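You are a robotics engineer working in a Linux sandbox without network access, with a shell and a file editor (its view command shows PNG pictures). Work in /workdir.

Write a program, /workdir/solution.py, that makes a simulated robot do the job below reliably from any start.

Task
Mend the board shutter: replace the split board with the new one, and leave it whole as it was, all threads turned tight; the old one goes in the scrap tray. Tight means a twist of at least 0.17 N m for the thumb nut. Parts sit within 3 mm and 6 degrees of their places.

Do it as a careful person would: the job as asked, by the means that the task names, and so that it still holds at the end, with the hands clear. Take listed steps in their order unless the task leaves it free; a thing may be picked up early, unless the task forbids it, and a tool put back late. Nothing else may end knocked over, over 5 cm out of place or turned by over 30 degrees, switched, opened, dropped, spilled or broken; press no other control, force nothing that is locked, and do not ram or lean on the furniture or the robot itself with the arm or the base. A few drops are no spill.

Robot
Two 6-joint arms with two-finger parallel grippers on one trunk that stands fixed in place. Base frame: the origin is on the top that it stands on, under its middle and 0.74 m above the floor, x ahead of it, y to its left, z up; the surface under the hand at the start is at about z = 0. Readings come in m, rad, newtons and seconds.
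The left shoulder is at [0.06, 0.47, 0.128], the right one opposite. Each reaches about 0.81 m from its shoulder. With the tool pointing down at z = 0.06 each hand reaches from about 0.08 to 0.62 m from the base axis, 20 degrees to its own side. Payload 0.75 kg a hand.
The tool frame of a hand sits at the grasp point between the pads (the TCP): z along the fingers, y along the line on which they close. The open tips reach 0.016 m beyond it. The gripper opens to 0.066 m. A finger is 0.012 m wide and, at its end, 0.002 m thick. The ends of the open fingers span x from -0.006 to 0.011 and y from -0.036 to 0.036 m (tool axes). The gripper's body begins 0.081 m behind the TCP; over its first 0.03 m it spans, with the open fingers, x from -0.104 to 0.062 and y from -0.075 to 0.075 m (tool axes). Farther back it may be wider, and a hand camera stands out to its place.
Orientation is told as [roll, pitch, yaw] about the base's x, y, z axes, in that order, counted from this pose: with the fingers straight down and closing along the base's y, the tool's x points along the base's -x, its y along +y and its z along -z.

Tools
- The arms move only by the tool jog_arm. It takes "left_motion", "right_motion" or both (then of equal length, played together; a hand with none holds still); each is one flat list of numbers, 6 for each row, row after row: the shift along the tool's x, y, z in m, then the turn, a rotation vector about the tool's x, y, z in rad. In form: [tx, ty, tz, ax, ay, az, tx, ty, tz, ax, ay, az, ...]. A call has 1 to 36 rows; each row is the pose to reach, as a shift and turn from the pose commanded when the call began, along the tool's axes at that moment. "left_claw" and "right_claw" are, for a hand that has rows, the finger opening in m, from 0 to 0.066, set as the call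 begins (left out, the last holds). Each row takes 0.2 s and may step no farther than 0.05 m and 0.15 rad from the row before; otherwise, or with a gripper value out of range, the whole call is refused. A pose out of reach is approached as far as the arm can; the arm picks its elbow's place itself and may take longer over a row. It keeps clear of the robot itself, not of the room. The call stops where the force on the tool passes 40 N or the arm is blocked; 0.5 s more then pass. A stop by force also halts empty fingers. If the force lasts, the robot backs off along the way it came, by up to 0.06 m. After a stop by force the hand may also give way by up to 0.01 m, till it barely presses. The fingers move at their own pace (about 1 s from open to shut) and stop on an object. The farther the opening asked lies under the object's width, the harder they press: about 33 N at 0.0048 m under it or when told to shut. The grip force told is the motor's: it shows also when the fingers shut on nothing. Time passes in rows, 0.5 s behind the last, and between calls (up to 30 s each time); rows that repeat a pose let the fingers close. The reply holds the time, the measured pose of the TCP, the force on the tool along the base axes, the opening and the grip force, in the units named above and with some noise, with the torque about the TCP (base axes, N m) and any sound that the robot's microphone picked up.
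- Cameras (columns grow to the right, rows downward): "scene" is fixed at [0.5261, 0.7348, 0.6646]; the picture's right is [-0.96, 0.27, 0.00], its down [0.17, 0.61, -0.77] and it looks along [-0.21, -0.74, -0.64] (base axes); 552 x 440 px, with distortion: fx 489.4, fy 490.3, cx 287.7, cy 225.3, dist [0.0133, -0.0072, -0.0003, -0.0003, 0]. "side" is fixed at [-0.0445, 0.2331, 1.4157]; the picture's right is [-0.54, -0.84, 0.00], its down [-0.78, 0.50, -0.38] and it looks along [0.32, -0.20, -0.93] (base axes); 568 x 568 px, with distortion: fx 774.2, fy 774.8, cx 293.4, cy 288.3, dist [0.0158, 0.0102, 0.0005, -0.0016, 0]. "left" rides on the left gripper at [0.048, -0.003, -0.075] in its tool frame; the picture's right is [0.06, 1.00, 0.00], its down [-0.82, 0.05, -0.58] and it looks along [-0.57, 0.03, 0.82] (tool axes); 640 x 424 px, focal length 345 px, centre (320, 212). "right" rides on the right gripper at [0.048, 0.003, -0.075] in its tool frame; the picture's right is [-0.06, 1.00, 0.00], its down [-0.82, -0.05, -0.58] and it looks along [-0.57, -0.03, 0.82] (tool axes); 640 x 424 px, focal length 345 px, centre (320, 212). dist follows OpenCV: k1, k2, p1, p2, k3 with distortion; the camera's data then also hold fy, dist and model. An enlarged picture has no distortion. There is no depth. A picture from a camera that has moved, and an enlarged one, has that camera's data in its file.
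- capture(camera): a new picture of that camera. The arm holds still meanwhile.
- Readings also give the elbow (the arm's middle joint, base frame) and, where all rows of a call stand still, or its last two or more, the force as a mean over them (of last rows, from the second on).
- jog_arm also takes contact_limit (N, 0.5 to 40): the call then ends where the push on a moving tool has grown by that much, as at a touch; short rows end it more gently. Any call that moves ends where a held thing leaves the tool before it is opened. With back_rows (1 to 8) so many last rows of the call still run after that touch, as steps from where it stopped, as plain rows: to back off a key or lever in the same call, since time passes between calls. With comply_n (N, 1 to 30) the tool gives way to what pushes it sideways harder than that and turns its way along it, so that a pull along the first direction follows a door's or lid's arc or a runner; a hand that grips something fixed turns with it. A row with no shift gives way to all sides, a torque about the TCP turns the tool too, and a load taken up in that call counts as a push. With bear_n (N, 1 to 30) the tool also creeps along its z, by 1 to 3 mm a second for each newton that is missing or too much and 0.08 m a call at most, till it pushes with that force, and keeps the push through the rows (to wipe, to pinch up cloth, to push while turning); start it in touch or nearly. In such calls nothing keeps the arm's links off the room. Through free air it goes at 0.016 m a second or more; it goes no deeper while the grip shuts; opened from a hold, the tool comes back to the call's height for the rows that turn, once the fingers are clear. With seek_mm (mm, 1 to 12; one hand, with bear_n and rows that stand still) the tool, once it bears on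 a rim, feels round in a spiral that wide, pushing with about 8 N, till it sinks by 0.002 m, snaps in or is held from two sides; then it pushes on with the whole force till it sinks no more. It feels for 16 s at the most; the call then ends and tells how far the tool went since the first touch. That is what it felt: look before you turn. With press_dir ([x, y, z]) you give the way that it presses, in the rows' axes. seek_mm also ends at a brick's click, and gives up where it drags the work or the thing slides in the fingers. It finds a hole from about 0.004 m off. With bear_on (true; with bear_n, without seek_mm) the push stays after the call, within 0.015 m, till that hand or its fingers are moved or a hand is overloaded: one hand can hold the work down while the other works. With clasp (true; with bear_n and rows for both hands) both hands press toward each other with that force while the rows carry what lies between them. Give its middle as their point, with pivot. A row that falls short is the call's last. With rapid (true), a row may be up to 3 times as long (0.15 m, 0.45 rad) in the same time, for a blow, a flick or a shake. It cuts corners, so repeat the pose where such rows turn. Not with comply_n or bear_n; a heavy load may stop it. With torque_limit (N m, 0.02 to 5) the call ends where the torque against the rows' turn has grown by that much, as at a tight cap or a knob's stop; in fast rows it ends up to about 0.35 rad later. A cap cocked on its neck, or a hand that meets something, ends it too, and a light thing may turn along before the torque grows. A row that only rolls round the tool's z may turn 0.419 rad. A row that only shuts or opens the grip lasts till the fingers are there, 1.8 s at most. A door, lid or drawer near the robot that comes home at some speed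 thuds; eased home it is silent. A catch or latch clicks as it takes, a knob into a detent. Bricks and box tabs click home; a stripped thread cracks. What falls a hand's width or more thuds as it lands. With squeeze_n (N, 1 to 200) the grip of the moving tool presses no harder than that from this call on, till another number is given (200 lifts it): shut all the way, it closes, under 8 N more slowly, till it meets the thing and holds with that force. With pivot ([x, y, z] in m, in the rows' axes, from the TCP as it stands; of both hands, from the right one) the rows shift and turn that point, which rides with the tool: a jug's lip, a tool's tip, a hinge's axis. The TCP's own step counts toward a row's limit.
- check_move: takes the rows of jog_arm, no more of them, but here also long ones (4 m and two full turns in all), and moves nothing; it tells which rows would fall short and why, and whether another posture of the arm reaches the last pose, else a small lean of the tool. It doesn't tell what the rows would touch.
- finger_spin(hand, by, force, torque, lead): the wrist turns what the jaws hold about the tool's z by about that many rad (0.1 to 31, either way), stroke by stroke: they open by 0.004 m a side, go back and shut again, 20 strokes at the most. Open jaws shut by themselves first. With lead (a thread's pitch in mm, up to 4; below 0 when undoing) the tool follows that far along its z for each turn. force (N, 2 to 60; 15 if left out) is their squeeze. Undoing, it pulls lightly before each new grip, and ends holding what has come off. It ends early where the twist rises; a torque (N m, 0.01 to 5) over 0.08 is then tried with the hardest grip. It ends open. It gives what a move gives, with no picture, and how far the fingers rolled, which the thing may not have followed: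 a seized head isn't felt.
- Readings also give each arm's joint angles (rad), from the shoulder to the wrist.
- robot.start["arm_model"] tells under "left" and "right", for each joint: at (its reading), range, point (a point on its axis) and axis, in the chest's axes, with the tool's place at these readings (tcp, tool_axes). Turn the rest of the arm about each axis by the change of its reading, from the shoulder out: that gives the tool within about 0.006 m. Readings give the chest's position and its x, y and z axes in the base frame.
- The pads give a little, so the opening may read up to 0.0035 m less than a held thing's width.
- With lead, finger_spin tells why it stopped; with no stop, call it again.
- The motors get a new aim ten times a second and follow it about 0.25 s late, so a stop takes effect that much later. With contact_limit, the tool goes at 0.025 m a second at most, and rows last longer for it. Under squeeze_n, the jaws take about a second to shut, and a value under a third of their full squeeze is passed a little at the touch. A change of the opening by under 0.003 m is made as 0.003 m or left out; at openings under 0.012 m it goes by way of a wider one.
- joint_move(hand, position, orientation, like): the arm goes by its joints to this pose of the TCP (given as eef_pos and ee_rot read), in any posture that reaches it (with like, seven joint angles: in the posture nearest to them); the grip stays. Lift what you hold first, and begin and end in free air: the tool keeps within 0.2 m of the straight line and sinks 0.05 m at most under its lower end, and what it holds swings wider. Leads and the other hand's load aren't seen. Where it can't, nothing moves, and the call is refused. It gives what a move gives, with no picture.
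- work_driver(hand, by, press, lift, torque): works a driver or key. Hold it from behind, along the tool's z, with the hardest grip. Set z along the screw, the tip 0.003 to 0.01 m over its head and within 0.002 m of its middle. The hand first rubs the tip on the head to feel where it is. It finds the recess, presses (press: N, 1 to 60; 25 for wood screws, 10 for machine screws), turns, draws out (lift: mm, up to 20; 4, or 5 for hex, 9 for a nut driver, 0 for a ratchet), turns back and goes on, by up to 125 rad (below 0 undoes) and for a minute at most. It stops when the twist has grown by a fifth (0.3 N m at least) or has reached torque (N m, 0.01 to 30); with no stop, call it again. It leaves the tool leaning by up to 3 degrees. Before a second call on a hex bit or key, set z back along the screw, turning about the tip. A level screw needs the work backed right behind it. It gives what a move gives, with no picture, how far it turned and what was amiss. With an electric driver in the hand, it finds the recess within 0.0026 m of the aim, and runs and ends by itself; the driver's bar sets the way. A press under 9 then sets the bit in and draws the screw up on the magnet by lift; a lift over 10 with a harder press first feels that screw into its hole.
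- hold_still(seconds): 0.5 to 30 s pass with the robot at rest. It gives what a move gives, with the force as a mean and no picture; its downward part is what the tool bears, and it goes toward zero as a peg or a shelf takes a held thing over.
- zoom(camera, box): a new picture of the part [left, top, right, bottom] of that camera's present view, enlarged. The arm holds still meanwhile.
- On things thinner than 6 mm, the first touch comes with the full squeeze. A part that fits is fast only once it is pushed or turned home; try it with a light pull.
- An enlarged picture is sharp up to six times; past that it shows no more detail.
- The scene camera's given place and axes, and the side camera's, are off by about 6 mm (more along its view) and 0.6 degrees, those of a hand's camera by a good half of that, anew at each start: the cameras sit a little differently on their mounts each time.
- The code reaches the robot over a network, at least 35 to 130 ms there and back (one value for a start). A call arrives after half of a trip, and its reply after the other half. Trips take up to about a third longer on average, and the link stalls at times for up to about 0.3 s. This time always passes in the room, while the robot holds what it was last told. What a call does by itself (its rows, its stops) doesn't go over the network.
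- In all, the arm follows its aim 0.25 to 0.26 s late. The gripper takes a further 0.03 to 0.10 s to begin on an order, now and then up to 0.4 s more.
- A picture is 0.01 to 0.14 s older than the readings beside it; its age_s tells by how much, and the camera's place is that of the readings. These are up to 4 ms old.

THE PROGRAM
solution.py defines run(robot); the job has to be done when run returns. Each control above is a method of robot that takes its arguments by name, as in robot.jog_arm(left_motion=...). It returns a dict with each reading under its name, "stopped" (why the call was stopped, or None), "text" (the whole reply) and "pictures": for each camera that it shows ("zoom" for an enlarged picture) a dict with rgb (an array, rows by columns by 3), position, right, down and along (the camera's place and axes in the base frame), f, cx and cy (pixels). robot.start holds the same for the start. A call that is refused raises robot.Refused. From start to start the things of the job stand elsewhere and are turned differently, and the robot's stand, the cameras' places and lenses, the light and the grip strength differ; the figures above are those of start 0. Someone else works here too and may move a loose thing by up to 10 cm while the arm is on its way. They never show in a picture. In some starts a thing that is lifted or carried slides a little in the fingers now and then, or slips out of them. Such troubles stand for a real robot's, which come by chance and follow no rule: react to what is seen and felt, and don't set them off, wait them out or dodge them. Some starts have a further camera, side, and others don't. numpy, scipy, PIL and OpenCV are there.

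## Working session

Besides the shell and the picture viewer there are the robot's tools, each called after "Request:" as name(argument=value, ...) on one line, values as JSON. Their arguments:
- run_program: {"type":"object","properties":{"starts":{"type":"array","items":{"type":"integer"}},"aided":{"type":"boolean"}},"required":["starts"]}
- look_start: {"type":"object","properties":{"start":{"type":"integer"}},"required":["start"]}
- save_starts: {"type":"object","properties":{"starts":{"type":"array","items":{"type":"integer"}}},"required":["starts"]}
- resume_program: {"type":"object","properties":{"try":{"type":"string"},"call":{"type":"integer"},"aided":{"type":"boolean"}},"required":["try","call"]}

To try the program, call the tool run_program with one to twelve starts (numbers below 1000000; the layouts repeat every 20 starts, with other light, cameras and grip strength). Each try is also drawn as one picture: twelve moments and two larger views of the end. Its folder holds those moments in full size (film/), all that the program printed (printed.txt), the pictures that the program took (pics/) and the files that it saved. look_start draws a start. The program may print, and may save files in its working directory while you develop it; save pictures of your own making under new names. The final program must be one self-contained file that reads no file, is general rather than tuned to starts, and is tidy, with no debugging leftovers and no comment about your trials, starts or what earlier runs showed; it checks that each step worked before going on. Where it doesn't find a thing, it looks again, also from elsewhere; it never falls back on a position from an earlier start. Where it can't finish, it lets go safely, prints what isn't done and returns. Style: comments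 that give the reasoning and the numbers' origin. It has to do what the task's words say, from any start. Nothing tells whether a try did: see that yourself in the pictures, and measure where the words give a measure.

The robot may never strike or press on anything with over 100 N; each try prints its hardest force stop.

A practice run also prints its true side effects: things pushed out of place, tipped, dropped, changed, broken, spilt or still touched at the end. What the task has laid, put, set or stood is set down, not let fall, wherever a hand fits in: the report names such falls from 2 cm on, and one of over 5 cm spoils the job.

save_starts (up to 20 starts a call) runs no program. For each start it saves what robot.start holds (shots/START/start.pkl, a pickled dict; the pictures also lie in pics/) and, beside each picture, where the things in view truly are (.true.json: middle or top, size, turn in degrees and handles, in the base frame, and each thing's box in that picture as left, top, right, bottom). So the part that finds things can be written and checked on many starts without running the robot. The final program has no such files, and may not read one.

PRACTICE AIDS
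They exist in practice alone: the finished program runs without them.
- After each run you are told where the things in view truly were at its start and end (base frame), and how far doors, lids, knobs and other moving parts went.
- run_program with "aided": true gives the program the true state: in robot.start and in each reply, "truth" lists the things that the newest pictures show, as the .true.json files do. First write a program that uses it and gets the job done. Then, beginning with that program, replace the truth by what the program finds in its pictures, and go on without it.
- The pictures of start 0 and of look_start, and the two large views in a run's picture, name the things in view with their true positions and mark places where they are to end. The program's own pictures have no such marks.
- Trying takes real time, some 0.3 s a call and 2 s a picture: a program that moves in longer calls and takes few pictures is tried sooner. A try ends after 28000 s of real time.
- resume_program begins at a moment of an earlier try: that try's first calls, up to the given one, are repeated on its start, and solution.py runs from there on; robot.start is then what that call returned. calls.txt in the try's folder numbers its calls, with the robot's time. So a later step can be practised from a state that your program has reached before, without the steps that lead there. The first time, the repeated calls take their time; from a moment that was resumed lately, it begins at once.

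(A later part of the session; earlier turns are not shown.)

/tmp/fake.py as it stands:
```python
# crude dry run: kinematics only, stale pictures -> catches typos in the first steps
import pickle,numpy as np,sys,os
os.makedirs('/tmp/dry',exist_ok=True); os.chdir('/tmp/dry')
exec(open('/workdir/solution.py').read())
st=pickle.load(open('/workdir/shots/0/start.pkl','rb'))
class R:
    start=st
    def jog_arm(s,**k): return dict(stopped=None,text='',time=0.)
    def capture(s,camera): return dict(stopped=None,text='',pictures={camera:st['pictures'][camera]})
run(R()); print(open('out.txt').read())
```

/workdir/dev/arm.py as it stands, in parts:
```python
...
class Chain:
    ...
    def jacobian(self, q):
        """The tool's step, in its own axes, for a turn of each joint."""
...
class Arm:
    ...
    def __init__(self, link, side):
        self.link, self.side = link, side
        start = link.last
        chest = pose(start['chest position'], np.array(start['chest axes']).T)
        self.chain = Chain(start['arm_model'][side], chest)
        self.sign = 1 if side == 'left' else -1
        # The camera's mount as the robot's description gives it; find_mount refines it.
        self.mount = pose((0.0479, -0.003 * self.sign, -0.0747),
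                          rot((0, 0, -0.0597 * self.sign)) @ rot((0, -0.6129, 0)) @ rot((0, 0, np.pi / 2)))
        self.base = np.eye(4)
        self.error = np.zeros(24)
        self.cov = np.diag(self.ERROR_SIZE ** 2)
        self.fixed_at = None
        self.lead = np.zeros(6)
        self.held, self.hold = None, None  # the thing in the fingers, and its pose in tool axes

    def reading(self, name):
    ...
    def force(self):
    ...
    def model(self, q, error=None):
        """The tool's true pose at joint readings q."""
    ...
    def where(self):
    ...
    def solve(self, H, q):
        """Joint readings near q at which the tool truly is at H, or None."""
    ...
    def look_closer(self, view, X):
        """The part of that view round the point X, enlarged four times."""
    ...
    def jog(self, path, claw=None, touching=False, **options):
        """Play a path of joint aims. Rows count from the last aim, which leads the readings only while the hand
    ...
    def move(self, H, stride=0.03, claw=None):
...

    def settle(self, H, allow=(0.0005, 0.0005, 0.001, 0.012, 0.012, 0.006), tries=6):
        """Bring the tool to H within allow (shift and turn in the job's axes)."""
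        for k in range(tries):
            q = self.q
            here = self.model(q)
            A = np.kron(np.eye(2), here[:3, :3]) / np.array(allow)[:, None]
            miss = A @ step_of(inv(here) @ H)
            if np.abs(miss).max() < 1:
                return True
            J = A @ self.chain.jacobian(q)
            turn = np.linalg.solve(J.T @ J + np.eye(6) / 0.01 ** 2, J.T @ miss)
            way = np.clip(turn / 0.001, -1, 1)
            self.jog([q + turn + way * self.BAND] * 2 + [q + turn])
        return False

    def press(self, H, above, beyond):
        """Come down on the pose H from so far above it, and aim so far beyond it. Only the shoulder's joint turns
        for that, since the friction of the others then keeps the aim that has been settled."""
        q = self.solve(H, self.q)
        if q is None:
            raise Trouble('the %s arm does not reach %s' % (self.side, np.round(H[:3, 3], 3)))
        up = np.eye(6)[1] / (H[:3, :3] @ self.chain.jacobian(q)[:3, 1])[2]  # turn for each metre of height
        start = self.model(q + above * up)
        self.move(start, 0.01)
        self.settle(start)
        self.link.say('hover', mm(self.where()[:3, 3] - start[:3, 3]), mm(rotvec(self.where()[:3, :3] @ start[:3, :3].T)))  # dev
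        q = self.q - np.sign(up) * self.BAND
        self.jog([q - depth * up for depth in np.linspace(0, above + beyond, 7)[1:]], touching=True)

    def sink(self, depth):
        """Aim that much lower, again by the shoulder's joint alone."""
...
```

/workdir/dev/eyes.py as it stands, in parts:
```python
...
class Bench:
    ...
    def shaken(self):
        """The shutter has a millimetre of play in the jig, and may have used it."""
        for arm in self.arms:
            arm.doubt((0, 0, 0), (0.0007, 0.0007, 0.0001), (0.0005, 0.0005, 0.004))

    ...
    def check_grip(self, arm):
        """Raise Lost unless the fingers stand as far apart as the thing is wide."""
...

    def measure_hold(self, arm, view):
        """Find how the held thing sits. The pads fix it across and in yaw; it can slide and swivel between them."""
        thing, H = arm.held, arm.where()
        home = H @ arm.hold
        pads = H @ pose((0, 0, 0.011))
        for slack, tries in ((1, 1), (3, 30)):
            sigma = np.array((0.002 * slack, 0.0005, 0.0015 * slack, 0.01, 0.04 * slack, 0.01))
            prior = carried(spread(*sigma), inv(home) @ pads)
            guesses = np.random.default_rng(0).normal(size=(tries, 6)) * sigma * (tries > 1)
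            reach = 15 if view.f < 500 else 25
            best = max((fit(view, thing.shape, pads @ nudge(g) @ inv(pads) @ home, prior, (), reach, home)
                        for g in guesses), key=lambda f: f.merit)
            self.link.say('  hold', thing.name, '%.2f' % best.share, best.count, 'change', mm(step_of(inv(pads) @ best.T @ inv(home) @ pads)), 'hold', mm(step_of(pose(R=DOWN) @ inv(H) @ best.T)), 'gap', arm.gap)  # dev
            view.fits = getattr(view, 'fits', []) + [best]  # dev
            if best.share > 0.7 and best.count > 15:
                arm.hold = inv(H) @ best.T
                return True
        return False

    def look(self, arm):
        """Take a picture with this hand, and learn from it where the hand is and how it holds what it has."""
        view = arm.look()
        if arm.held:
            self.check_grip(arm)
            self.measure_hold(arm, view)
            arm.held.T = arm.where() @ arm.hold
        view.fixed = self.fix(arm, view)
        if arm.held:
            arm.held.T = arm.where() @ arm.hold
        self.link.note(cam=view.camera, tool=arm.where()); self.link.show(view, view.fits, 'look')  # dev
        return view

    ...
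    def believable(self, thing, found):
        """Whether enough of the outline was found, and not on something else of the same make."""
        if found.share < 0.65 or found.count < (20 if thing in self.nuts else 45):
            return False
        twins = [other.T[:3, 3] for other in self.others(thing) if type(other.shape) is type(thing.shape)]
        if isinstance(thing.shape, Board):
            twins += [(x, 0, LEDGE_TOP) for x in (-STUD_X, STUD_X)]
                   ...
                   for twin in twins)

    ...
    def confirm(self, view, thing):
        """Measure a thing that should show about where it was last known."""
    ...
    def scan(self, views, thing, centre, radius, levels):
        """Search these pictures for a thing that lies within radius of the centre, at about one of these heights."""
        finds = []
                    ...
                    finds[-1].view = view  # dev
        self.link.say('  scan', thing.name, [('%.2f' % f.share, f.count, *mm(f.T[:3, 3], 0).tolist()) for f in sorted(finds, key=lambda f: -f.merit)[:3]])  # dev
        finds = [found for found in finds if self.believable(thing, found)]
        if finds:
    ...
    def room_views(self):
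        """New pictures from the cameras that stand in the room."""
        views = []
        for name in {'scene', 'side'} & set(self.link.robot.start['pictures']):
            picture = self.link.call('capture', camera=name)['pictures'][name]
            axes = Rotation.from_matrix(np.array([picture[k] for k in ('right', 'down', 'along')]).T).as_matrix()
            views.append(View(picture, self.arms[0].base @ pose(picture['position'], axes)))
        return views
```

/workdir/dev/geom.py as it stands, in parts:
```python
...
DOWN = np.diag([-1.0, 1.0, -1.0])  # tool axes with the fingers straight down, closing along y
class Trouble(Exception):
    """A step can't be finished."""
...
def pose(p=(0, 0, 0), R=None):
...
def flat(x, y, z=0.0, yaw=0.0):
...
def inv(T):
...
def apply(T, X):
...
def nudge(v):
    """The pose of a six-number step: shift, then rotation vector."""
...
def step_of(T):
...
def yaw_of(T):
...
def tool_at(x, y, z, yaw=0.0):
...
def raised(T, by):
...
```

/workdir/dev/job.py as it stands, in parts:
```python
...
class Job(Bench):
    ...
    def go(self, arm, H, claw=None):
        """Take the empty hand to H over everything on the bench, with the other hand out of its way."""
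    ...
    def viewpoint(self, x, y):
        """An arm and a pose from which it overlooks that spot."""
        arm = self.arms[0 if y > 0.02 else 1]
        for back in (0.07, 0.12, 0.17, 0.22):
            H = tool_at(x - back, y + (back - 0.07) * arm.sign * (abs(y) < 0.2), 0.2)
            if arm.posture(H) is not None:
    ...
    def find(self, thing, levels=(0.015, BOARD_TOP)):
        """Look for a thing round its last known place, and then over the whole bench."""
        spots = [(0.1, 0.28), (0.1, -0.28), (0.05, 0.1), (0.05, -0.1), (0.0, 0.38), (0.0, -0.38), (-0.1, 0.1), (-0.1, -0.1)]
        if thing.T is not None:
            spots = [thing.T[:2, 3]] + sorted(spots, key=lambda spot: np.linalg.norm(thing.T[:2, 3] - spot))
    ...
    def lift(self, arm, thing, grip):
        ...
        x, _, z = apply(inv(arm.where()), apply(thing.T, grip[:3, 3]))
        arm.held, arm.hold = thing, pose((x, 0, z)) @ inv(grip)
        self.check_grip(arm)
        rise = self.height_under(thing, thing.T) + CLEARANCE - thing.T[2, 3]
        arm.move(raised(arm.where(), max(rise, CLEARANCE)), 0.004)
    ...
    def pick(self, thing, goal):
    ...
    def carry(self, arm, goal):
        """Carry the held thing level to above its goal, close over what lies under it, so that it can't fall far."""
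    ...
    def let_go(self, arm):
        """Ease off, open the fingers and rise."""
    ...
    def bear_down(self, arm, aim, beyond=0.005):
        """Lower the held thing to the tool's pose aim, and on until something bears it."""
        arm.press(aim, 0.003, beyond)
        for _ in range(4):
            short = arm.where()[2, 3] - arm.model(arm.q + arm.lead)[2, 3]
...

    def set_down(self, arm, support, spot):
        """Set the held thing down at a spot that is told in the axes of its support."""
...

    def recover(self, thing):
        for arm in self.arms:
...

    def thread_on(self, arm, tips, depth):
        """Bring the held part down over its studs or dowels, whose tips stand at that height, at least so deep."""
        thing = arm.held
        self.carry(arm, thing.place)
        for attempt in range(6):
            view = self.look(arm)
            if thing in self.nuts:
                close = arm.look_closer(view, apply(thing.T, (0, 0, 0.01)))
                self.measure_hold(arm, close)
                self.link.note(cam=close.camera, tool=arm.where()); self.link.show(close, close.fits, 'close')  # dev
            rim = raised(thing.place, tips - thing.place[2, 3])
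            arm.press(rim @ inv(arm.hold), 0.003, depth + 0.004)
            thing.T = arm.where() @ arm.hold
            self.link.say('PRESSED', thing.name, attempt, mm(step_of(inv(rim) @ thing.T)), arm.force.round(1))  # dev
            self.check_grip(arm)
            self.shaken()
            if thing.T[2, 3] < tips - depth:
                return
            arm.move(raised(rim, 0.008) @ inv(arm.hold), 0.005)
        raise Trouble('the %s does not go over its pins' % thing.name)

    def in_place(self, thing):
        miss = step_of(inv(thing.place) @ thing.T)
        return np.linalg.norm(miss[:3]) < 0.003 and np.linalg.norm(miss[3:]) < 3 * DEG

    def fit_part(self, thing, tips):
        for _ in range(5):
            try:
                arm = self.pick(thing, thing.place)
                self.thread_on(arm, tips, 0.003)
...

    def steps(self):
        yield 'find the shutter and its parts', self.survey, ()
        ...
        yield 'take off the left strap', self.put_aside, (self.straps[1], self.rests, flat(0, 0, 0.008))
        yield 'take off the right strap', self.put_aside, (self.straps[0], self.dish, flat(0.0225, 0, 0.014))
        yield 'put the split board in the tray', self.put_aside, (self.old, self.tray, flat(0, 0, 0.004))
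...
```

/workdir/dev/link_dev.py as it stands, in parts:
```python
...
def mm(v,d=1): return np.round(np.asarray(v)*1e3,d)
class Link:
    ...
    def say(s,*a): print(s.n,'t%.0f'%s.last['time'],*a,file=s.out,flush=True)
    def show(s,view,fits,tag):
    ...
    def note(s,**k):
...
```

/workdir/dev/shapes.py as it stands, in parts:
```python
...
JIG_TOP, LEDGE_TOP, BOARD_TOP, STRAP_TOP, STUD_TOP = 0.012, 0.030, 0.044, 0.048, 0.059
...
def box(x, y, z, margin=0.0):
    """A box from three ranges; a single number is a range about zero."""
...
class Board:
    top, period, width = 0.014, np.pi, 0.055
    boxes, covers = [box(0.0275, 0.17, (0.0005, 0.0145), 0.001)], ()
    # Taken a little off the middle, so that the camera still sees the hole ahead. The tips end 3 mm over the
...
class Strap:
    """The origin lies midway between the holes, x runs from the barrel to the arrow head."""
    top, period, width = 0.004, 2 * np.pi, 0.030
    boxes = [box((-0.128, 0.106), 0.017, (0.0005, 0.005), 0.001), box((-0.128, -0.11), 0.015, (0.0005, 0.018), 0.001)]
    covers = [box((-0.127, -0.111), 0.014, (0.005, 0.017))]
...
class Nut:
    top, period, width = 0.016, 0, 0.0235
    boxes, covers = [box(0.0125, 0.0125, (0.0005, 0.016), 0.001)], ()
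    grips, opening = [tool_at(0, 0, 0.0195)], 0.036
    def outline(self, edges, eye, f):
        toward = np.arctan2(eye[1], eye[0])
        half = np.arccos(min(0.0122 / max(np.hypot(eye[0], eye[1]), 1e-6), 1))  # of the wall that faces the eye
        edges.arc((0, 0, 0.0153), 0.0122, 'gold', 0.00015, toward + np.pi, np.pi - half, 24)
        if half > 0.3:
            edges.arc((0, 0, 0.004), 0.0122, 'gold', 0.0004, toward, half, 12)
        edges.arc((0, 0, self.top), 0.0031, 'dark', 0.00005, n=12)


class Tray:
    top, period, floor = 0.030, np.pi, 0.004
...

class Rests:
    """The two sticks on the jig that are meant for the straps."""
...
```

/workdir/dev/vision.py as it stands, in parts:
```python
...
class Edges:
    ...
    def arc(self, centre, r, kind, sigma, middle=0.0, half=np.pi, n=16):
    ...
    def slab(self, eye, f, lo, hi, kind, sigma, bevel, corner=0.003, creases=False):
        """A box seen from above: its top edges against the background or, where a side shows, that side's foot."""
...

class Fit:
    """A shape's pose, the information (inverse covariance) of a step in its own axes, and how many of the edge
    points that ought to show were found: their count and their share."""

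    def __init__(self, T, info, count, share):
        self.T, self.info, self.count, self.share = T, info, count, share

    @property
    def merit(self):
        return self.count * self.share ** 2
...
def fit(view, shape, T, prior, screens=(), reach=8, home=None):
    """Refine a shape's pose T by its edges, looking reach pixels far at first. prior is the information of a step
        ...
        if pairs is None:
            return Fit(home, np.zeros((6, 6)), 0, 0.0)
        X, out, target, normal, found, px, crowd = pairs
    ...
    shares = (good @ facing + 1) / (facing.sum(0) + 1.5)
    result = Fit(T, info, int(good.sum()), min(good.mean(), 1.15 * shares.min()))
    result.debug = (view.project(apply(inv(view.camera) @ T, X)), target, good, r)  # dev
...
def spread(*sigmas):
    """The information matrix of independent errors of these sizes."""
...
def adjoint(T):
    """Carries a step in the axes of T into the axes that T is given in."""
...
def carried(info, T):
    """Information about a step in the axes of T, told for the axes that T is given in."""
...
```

```bash
cd /workdir; cat > ed.py <<'E'
def ed(f,*pairs):
    p='/workdir/dev/'+f+'.py'; t=open(p).read()
    for a,b in zip(pairs[::2],pairs[1::2]):
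        if isinstance(a,tuple):
            assert t.count(a[0])==1,(f,a[0],t.count(a[0])); i=t.index(a[0]); j=t.index(a[1],i) if a[1] else len(t); t=t[:i]+b+t[j:]
        else:
            assert t.count(a)==1,(f,a,t.count(a)); t=t.replace(a,b)
    open(p,'w').write(t)
E
cat > /tmp/e.py <<'E'
from ed import ed
ed('shapes',
"    top, period, width = 0.014, np.pi, 0.055\n","    top, period, width, weight = 0.014, np.pi, 0.055, 1.5\n",
"    top, period, width = 0.004, 2 * np.pi, 0.030\n","    top, period, width, weight = 0.004, 2 * np.pi, 0.030, 3.0\n",
"    top, period, width = 0.016, 0, 0.0235\n","    top, period, width, weight = 0.016, 0, 0.0235, 0.5\n",
"edges.arc((0, 0, 0.0153), 0.0122,","edges.arc((0, 0, 0.0153), 0.0123,",
"edges.arc((0, 0, 0.004), 0.0122,","edges.arc((0, 0, 0.004), 0.0123,",
"min(0.0122 /","min(0.0123 /",
"0.0031, 'dark', 0.00005, n=12)","0.00333, 'dark', 0.0001, n=12)",
("class Tray:","class Rests:"),'''def basin(x, y, height):
    """The floor and the walls of an open box."""
    walls = [box((s * x, s * x), y, (0, height), 0.002) for s in (-1, 1)]
    walls += [box(x, (s * y, s * y), (0, height), 0.002) for s in (-1, 1)]
    return [box(x, y, (0, 0.002))] + walls


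class Tray:
    top, period = 0.030, np.pi
    boxes, covers = basin(0.048, 0.1905, top), ()

    def outline(self, edges, eye, f):
        edges.slab(eye, f, (-0.05, -0.1925, 0), (0.05, 0.1925, self.top), 'red', 0.001, 0.003, 0.012)


class Dish:
    top, period = 0.014, np.pi / 2
    boxes, covers = basin(0.058, 0.058, top), ()

    def outline(self, edges, eye, f):
        edges.slab(eye, f, (-0.06, -0.06, 0.006), (0.06, 0.06, self.top), 'steel', 0.001, 0.001, 0.012)


''')
ed('vision',
('class Fit:','    @property\n    def merit'),'''class Fit:
    """A shape's pose, the information (inverse covariance) of a step in its own axes, and how many of the edge
    points that ought to show were found: their count, their share, and the count of those that fix it in the
    weaker of its two level directions."""

    def __init__(self, T, info, count, share, least):
        self.T, self.info, self.count, self.share, self.least = T, info, count, share, least

''',
"np.zeros((6, 6)), 0, 0.0)","np.zeros((6, 6)), 0, 0.0, 0)",
"min(good.mean(), 1.15 * shares.min()))","min(good.mean(), 1.15 * shares.min()), (good @ facing).min())")
ed('arm',
("    def settle(self","    def press(self"),'''    def settle(self, H, allow, tries, point=np.eye(4)):
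        """Bring the tool to H within allow: shift and turn, in the job's axes, of a point that rides with it."""
        for _ in range(tries):
            q = self.q
            here = self.model(q) @ point
            A = np.kron(np.eye(2), here[:3, :3]) / np.array(allow)[:, None]
            miss = A @ step_of(inv(here) @ H @ point)
            if np.abs(miss).max() < 1 or np.linalg.norm(self.force) > 20:  # there, or up against something
                break
            J = A @ adjoint(inv(point)) @ self.chain.jacobian(q)
            turn = np.linalg.solve(J.T @ J + np.eye(6) / 0.01 ** 2, J.T @ miss)
            way = np.clip(turn / 0.001, -1, 1)
            self.jog([q + turn + way * self.BAND] * 2 + [q + turn])

    def take_weight(self, weight):
        """Let the next move aim higher by as much as shoulder and elbow (200 and 130 N m a rad) sag under it."""
        levers = -self.where()[2, :3] @ self.chain.jacobian(self.q)[:3]
        self.lead = weight * levers * (0, 1 / 200, 1 / 130, 0, 0, 0)

''',
"    def press(self, H, above, beyond):","    def press(self, H, above, beyond, allow):",
"        self.settle(start)\n","        self.settle(start, allow, 6, self.hold)\n",
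"mm(self.where()[:3, 3] - start[:3, 3])","mm(((self.where() - start) @ self.hold)[:3, 3])",
"        self.held, self.hold = None, None  # the thing in the fingers, and its pose in tool axes\n",
"        self.held = self.hold = self.first_hold = None  # the thing in the fingers; its pose in tool axes, now and as taken\n")
ed('eyes',
"(0.0007, 0.0007, 0.0001), (0.0005, 0.0005, 0.004)","(0.001, 0.001, 0.0001), (0.0005, 0.0005, 0.007)",
("    def measure_hold","    def look(self"),'''    def measure_hold(self, arm, view):
        """Find how the held thing sits. The pads fix it across and in yaw; it can slide and swivel between them."""
        thing, H = arm.held, arm.where()
        home, pads = H @ arm.first_hold, H @ pose((0, 0, 0.011))
        swivel = 0.01 if thing in self.nuts else 0.04
        sigma = np.array((0.002, 0.0005, 0.0015, 0.01, swivel, 0.01))
        wide = np.array((0.006, 0.0005, 0.004, 0.01, 0.12, 0.01))
        guesses = [pads @ nudge(g) @ inv(pads) @ home for g in np.random.default_rng(0).normal(size=(40, 6)) * wide]
        for sigma, starts, enough in ((sigma, [H @ arm.hold], 0.75), (wide, [H @ arm.hold] + guesses, 0.55)):
            prior = carried(spread(*sigma), inv(home) @ pads)
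            best = max((fit(view, thing.shape, T, prior, (), 15, home) for T in starts), key=lambda f: f.merit)
            self.link.say('  hold', thing.name, '%.2f' % best.share, best.count, 'change', mm(step_of(inv(pads) @ best.T @ inv(H @ arm.hold) @ pads)), 'hold', mm(step_of(pose(R=DOWN) @ inv(H) @ best.T)), 'gap', arm.gap)  # dev
            view.fits = getattr(view, 'fits', []) + [best]  # dev
            if best.share > enough and best.count > 15:
                arm.hold = inv(H) @ best.T
                return True
        return False

''',
"        if found.share < 0.65 or found.count < (20 if thing in self.nuts else 45):",
"        if found.share < 0.65 or found.least < 4 or found.count < (20 if thing in self.nuts else 45):",
"        finds = [found for found in finds if self.believable(thing, found)]",
"        finds = [found for found in finds if self.believable(thing, found) and (found.count > 110 or thing is not self.rests)]",
"('%.2f' % f.share, f.count, *mm","('%.2f' % f.share, f.count, int(f.least), *mm")
ed('job',
"        for back in (0.07, 0.12, 0.17, 0.22):\n            H = tool_at(x - back, y + (back - 0.07) * arm.sign * (abs(y) < 0.2), 0.2)",
"        for back in (0, 0.04, 0.08, 0.12, 0.16):\n            H = tool_at(x - 0.03 - back, y + back * arm.sign * (abs(y) < 0.2), 0.22)",
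"        spots = [(0.1, 0.28), (0.1, -0.28), (0.05, 0.1), (0.05, -0.1), (0.0, 0.38), (0.0, -0.38), (-0.1, 0.1), (-0.1, -0.1)]\n",
"        spots = [(x, y) for y in (0.32, 0.12, -0.12, -0.32) for x in (0.16, 0.04, -0.08)]\n",
"        arm.held, arm.hold = thing, pose((x, 0, z)) @ inv(grip)\n        self.check_grip(arm)\n",
"        arm.held = thing\n        arm.hold = arm.first_hold = pose((x, 0, z)) @ inv(grip)\n        self.check_grip(arm)\n        arm.take_weight(thing.shape.weight)\n",
"        arm.press(aim, 0.003, beyond)\n","        arm.press(aim, 0.003, beyond, (0.0015, 0.0015, 0.0015, 0.015, 0.015, 0.015))\n",
("    def set_down(self","    def recover"),'''    def set_down(self, arm, goal):
        self.carry(arm, goal)
        self.look(arm)
        self.bear_down(arm, flat(*goal[:3, 3], yaw_of(goal)) @ inv(arm.hold))
        self.let_go(arm)

    def put_aside(self, thing, support, spot, arm=None):
        """Lay a thing at a spot that is told in the axes of its support, and see that it lies there."""
        for _ in range(5):
            try:
                arm = arm or self.pick(thing, support.T @ spot)
                self.set_down(arm, support.T @ spot)
                if not self.confirm(self.look(arm), thing):
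                    self.link.say('NOT CONFIRMED', thing.name)  # dev
                    self.find(thing)
                if support is not self.tray or self.in_tray(thing):
                    return
            except Lost as why:
                self.link.say('LOST', why)  # dev
                self.recover(thing)
            arm = None
        raise Trouble('the %s could not be put down well' % thing.name)

    def in_tray(self, thing):
        """Whether the thing lies on the tray's floor, within its walls."""
        self.find(self.tray, [JIG_TOP])
        corners = apply(inv(self.tray.T), thing.corners(*thing.shape.boxes[0]))
        self.link.say('in tray', mm(np.abs(corners).max(0)))  # dev
        return (np.abs(corners).max(0) < (0.05, 0.1925, 0.027)).all()

''',
("    def thread_on(self","    def in_place"),'''    def thread_on(self, arm, tips, depth):
        """Bring the held part down over its studs or dowels, whose tips stand at that height, at least so deep.
        The holes have about 0.9 mm of play, and the hand lands within some 0.6 mm; so it may take a few tries,
        and the later ones go round the place in rings."""
        thing = arm.held
        self.carry(arm, thing.place)
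        rings = [r * np.array((np.cos(a), np.sin(a))) for r in (0.0008, 0.0015) for a in np.arange(6) * 2.1 + r * 600]
        yaw = 0.05 if thing in self.nuts else 0.004
        for attempt, offset in enumerate([(0, 0)] * 3 + rings):
            view = self.look(arm)
            if thing in self.nuts:
                close = arm.look_closer(view, apply(thing.T, (0, 0, 0.01)))
                self.measure_hold(arm, close)
                self.link.note(cam=close.camera, tool=arm.where()); self.link.show(close, close.fits, 'close')  # dev
            rim = pose((*offset, tips - thing.place[2, 3])) @ thing.place
            arm.press(rim @ inv(arm.hold), 0.003, 0.007, (0.0005, 0.0005, 0.001, 0.012, 0.012, yaw))
            self.link.say('PRESSED', thing.name, attempt, mm(step_of(inv(rim) @ arm.where() @ arm.hold)), arm.force.round(1))  # dev
            if (arm.where() @ arm.hold)[2, 3] > tips - depth - 0.001:
                arm.sink(0.005)
                self.link.say('  sunk', mm(step_of(inv(rim) @ arm.where() @ arm.hold)), arm.force.round(1))  # dev
            thing.T = arm.where() @ arm.hold
            self.check_grip(arm)
            self.shaken()
            if thing.T[2, 3] < tips - depth:
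                return
            arm.move(raised(rim, 0.008) @ inv(arm.hold), 0.005)
        raise Trouble('the %s does not go over its pins' % thing.name)

''',
("        views = []\n        for arm in self.arms:","    def steps"),'''        views = []
        for arm in self.arms:
            self.go(arm, tool_at(-0.1, 0.07 * arm.sign, 0.2))
            if not self.look(arm).fixed:
                raise Trouble('the shutter is not to be seen')
            for x, y in ((0.16, 0.23), (0.0, 0.3)):
                self.go(*self.viewpoint(x, y * arm.sign))
                views.append(self.look(arm))
        for thing, level in ((self.tray, JIG_TOP), (self.new, 0.024), (self.dish, JIG_TOP), (self.rests, JIG_TOP)):
            if not self.scan(views, thing, (0.05, 0), 0.4, [level]):
                self.find(thing, [level])
            self.link.say('found', thing.name, mm(step_of(thing.T)))  # dev

''',
"flat(0.0225, 0, 0.014)","flat(0.0225, 0, 0.013)")
E
python3 - < /tmp/e.py; ./mk; python3 - < /tmp/fake.py | head -16 | cut -c1-200; python3 mont.py 3 1 runs/012_start1/ov_{228_look,231_look,245_look,252_look,254_look,263_look}.jpg; ls runs/012_start1/ov_22* runs/012_start1/ov_2[345]*
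```

```text
FAILED find the shutter and its parts Trouble('the strap rests is nowhere to be seen')
0 t0 ===== 0 find the shutter and its parts cpu 1
0 t0 mount left 0.99 89 [ 0.2  0.4 -1.8  0.5  4.   0.5]
1 t0 mount right 0.92 83 [ 1.2 -0.9 -2.6  1.2 -0.7 -3.8]
4 t0 shutter 0.81 285 [ 298.8  -57.9    1.    -2.4    8.2 3141.2]
7 t0   fix left 0.94 112 px 78.0 surprise [ 2.5 -3.3  2.1] [ 8.6 -8.4 14.5] at [ 44.1 143.3 233.8]
10 t0   fix left 0.99 112 px 25.0 surprise [-0.5 -1.5  0.8] [ 7.2 -1.3  2.1] at [ 47.1 141.6 235.1]
13 t0   fix left 0.85 110 px 24.3 surprise [-0.3 -1.1  0.6] [ 4.9 -0.5  1.4] at [ 46.8 141.1 235.3]
16 t0   fix right 0.86 95 px 71.1 surprise [-5.5 -2.1  0.9] [7.4 6.7 4.5] at [  -8.3 -144.1  314.3]
19 t0   fix right 0.85 94 px 25.3 surprise [ 0.5 -0.7 -0.5] [2.1 0.8 0.8] at [ -14.2 -145.6  315.7]
22 t0   fix right 0.86 95 px 23.2 surprise [ 0.4 -0.6 -0.5] [1.8 0.5 0.6] at [ -14.  -145.8  315.6]
22 t0   scan scrap tray [('0.82', 122, 12, 171.0, 235.0, 12.0), ('0.81', 121, 12, 171.0, 235.0, 11.0), ('0.46', 94, 0, 171.0, 154.0, 11.0)]
22 t0 found scrap tray [170.8 234.7  11.7   1.3   6.2  -0.3]
22 t0   scan new board [('0.97', 145, 15, 168.0, -222.0, 29.0), ('0.97', 145, 15, 168.0, -222.0, 29.0), ('0.97', 145, 15, 168.0, -222.0, 29.0)]
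22 t0 found new board [ 168.  -221.8   29.2    0.7   -6.4   -2. ]
22 t0   scan nut dish [('0.93', 66, 20, -1.0, -312.0, 12.0), ('0.90', 65, 19, -1.0, -313.0, 11.0), ('0.78', 31, 14, 56.0, 114.0, 12.0)]
runs/012_start1/ov_220_confirm_split_board.jpg
runs/012_start1/ov_220_look.jpg
runs/012_start1/ov_229_look.jpg
runs/012_start1/ov_231_confirm_scrap_tray.jpg
runs/012_start1/ov_231_look.jpg
runs/012_start1/ov_242_confirm_split_board.jpg
runs/012_start1/ov_242_look.jpg
runs/012_start1/ov_245_confirm_new_board.jpg
runs/012_start1/ov_245_look.jpg
runs/012_start1/ov_252_look.jpg
runs/012_start1/ov_254_look.jpg[ WARN:0@0.008] global loadsave.cpp:275 findDecoder imread_('runs/012_start1/ov_228_look.jpg'): can't open/read file: check file path/integrity
Traceback (most recent call last):
  File "/workdir/mont.py", line 15, in <module>
    mont(sys.argv[3:],'v/m.png',int(sys.argv[1]),float(sys.argv[2]))
    ~~~~^^^^^^^^^^^^^^^^^^^^^^^^^^^^^^^^^^^^^^^^^^^^^^^^^^^^^^^^^^^^
  File "/workdir/mont.py", line 4, in mont
    H=max(i.shape[0] for i in ims); W=max(i.shape[1] for i in ims)
  File "/workdir/mont.py", line 4, in <genexpr>
    H=max(i.shape[0] for i in ims); W=max(i.shape[1] for i in ims)
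          ^^^^^^^
AttributeError: 'NoneType' object has no attribute 'shape'
```

```bash
cd /workdir; ls; wc -l dev/*.py solution.py; cat mk; cat build.py; cat rep.py
```

```text
build.py
ck
dev
ed.py
mk
mont.py
pics
rep.py
runs
shots
solution.py
start0
v
   310 dev/arm.py
    31 dev/base0.py
    28 dev/e1.py
   166 dev/eyes.py
    71 dev/fingerfit.py
    91 dev/geom.py
   371 dev/job.py
    44 dev/kinfit0.py
    27 dev/link_dev.py
    51 dev/posefit0.py
    36 dev/run_dev.py
   127 dev/shapes.py
    54 dev/tools.py
    14 dev/view0.py
   287 dev/vision.py
    29 dev/x2.py
    21 dev/x3.py
    52 dev/x4.py
    37 dev/x5.py
    63 dev/x_common.py
  1407 solution.py
  3317 total
python3 build.py geom link_dev vision shapes arm eyes job run_dev
import sys,re
out=''
for m in sys.argv[1:]:
    t=open(f'dev/{m}.py').read()
    out+=re.sub(r'^from dev\..*\n','',t,flags=re.M)
open('solution.py','w').write(out)
compile(out,'solution.py','exec')
"""Short report of the runs that match a glob: oddities only."""
import sys,re,glob,numpy as np
def arr(s): return np.array(s.split(),float)
for d in sorted(glob.glob('runs/'+sys.argv[1]+'*'),key=lambda d:(d[:8],int(d.split('start')[-1].split('_')[0]))):
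    try: L=open(d+'/out.txt').read().split('\n')
    except Exception: print(d,'no log'); continue
    print('#####',d,open(d+'/printed.txt').read().strip()[-150:])
    tries={}
    for l in L:
        odd=False
        if m:=re.search(r'confirm .*? (\d\.\d\d) (\d+) change \[(.*?)\]',l): odd=float(m[1])<.72 or np.abs(arr(m[3])[:3]).max()>3.5
        elif m:=re.search(r'hold .*? (\d\.\d\d) (\d+) change \[(.*?)\]',l): odd=float(m[1])<.72 or np.abs(arr(m[3])[:3]).max()>2 or abs(arr(m[3])[4])>45
        elif m:=re.search(r'fix \w+ (\d\.\d\d) (\d+) px (\S+) surprise \[(.*?)\]',l): odd=(float(m[1])<.7 and int(m[2])>20) or (np.abs(arr(m[4])).max()>2.5 and float(m[3])<15)
        elif m:=re.search(r'PRESSED (.*?) (\d+) \[',l): tries[m[1]]=tries.get(m[1],0)+1
        elif '   !' in l: odd='torque grew' not in l
        elif re.search(r'LOST|NOT |NO |Trouble|Error|ODD',l): odd=True
        if odd: print(l[:int(sys.argv[2]) if len(sys.argv)>2 else 190])
    print('presses',list(tries.values()))
```

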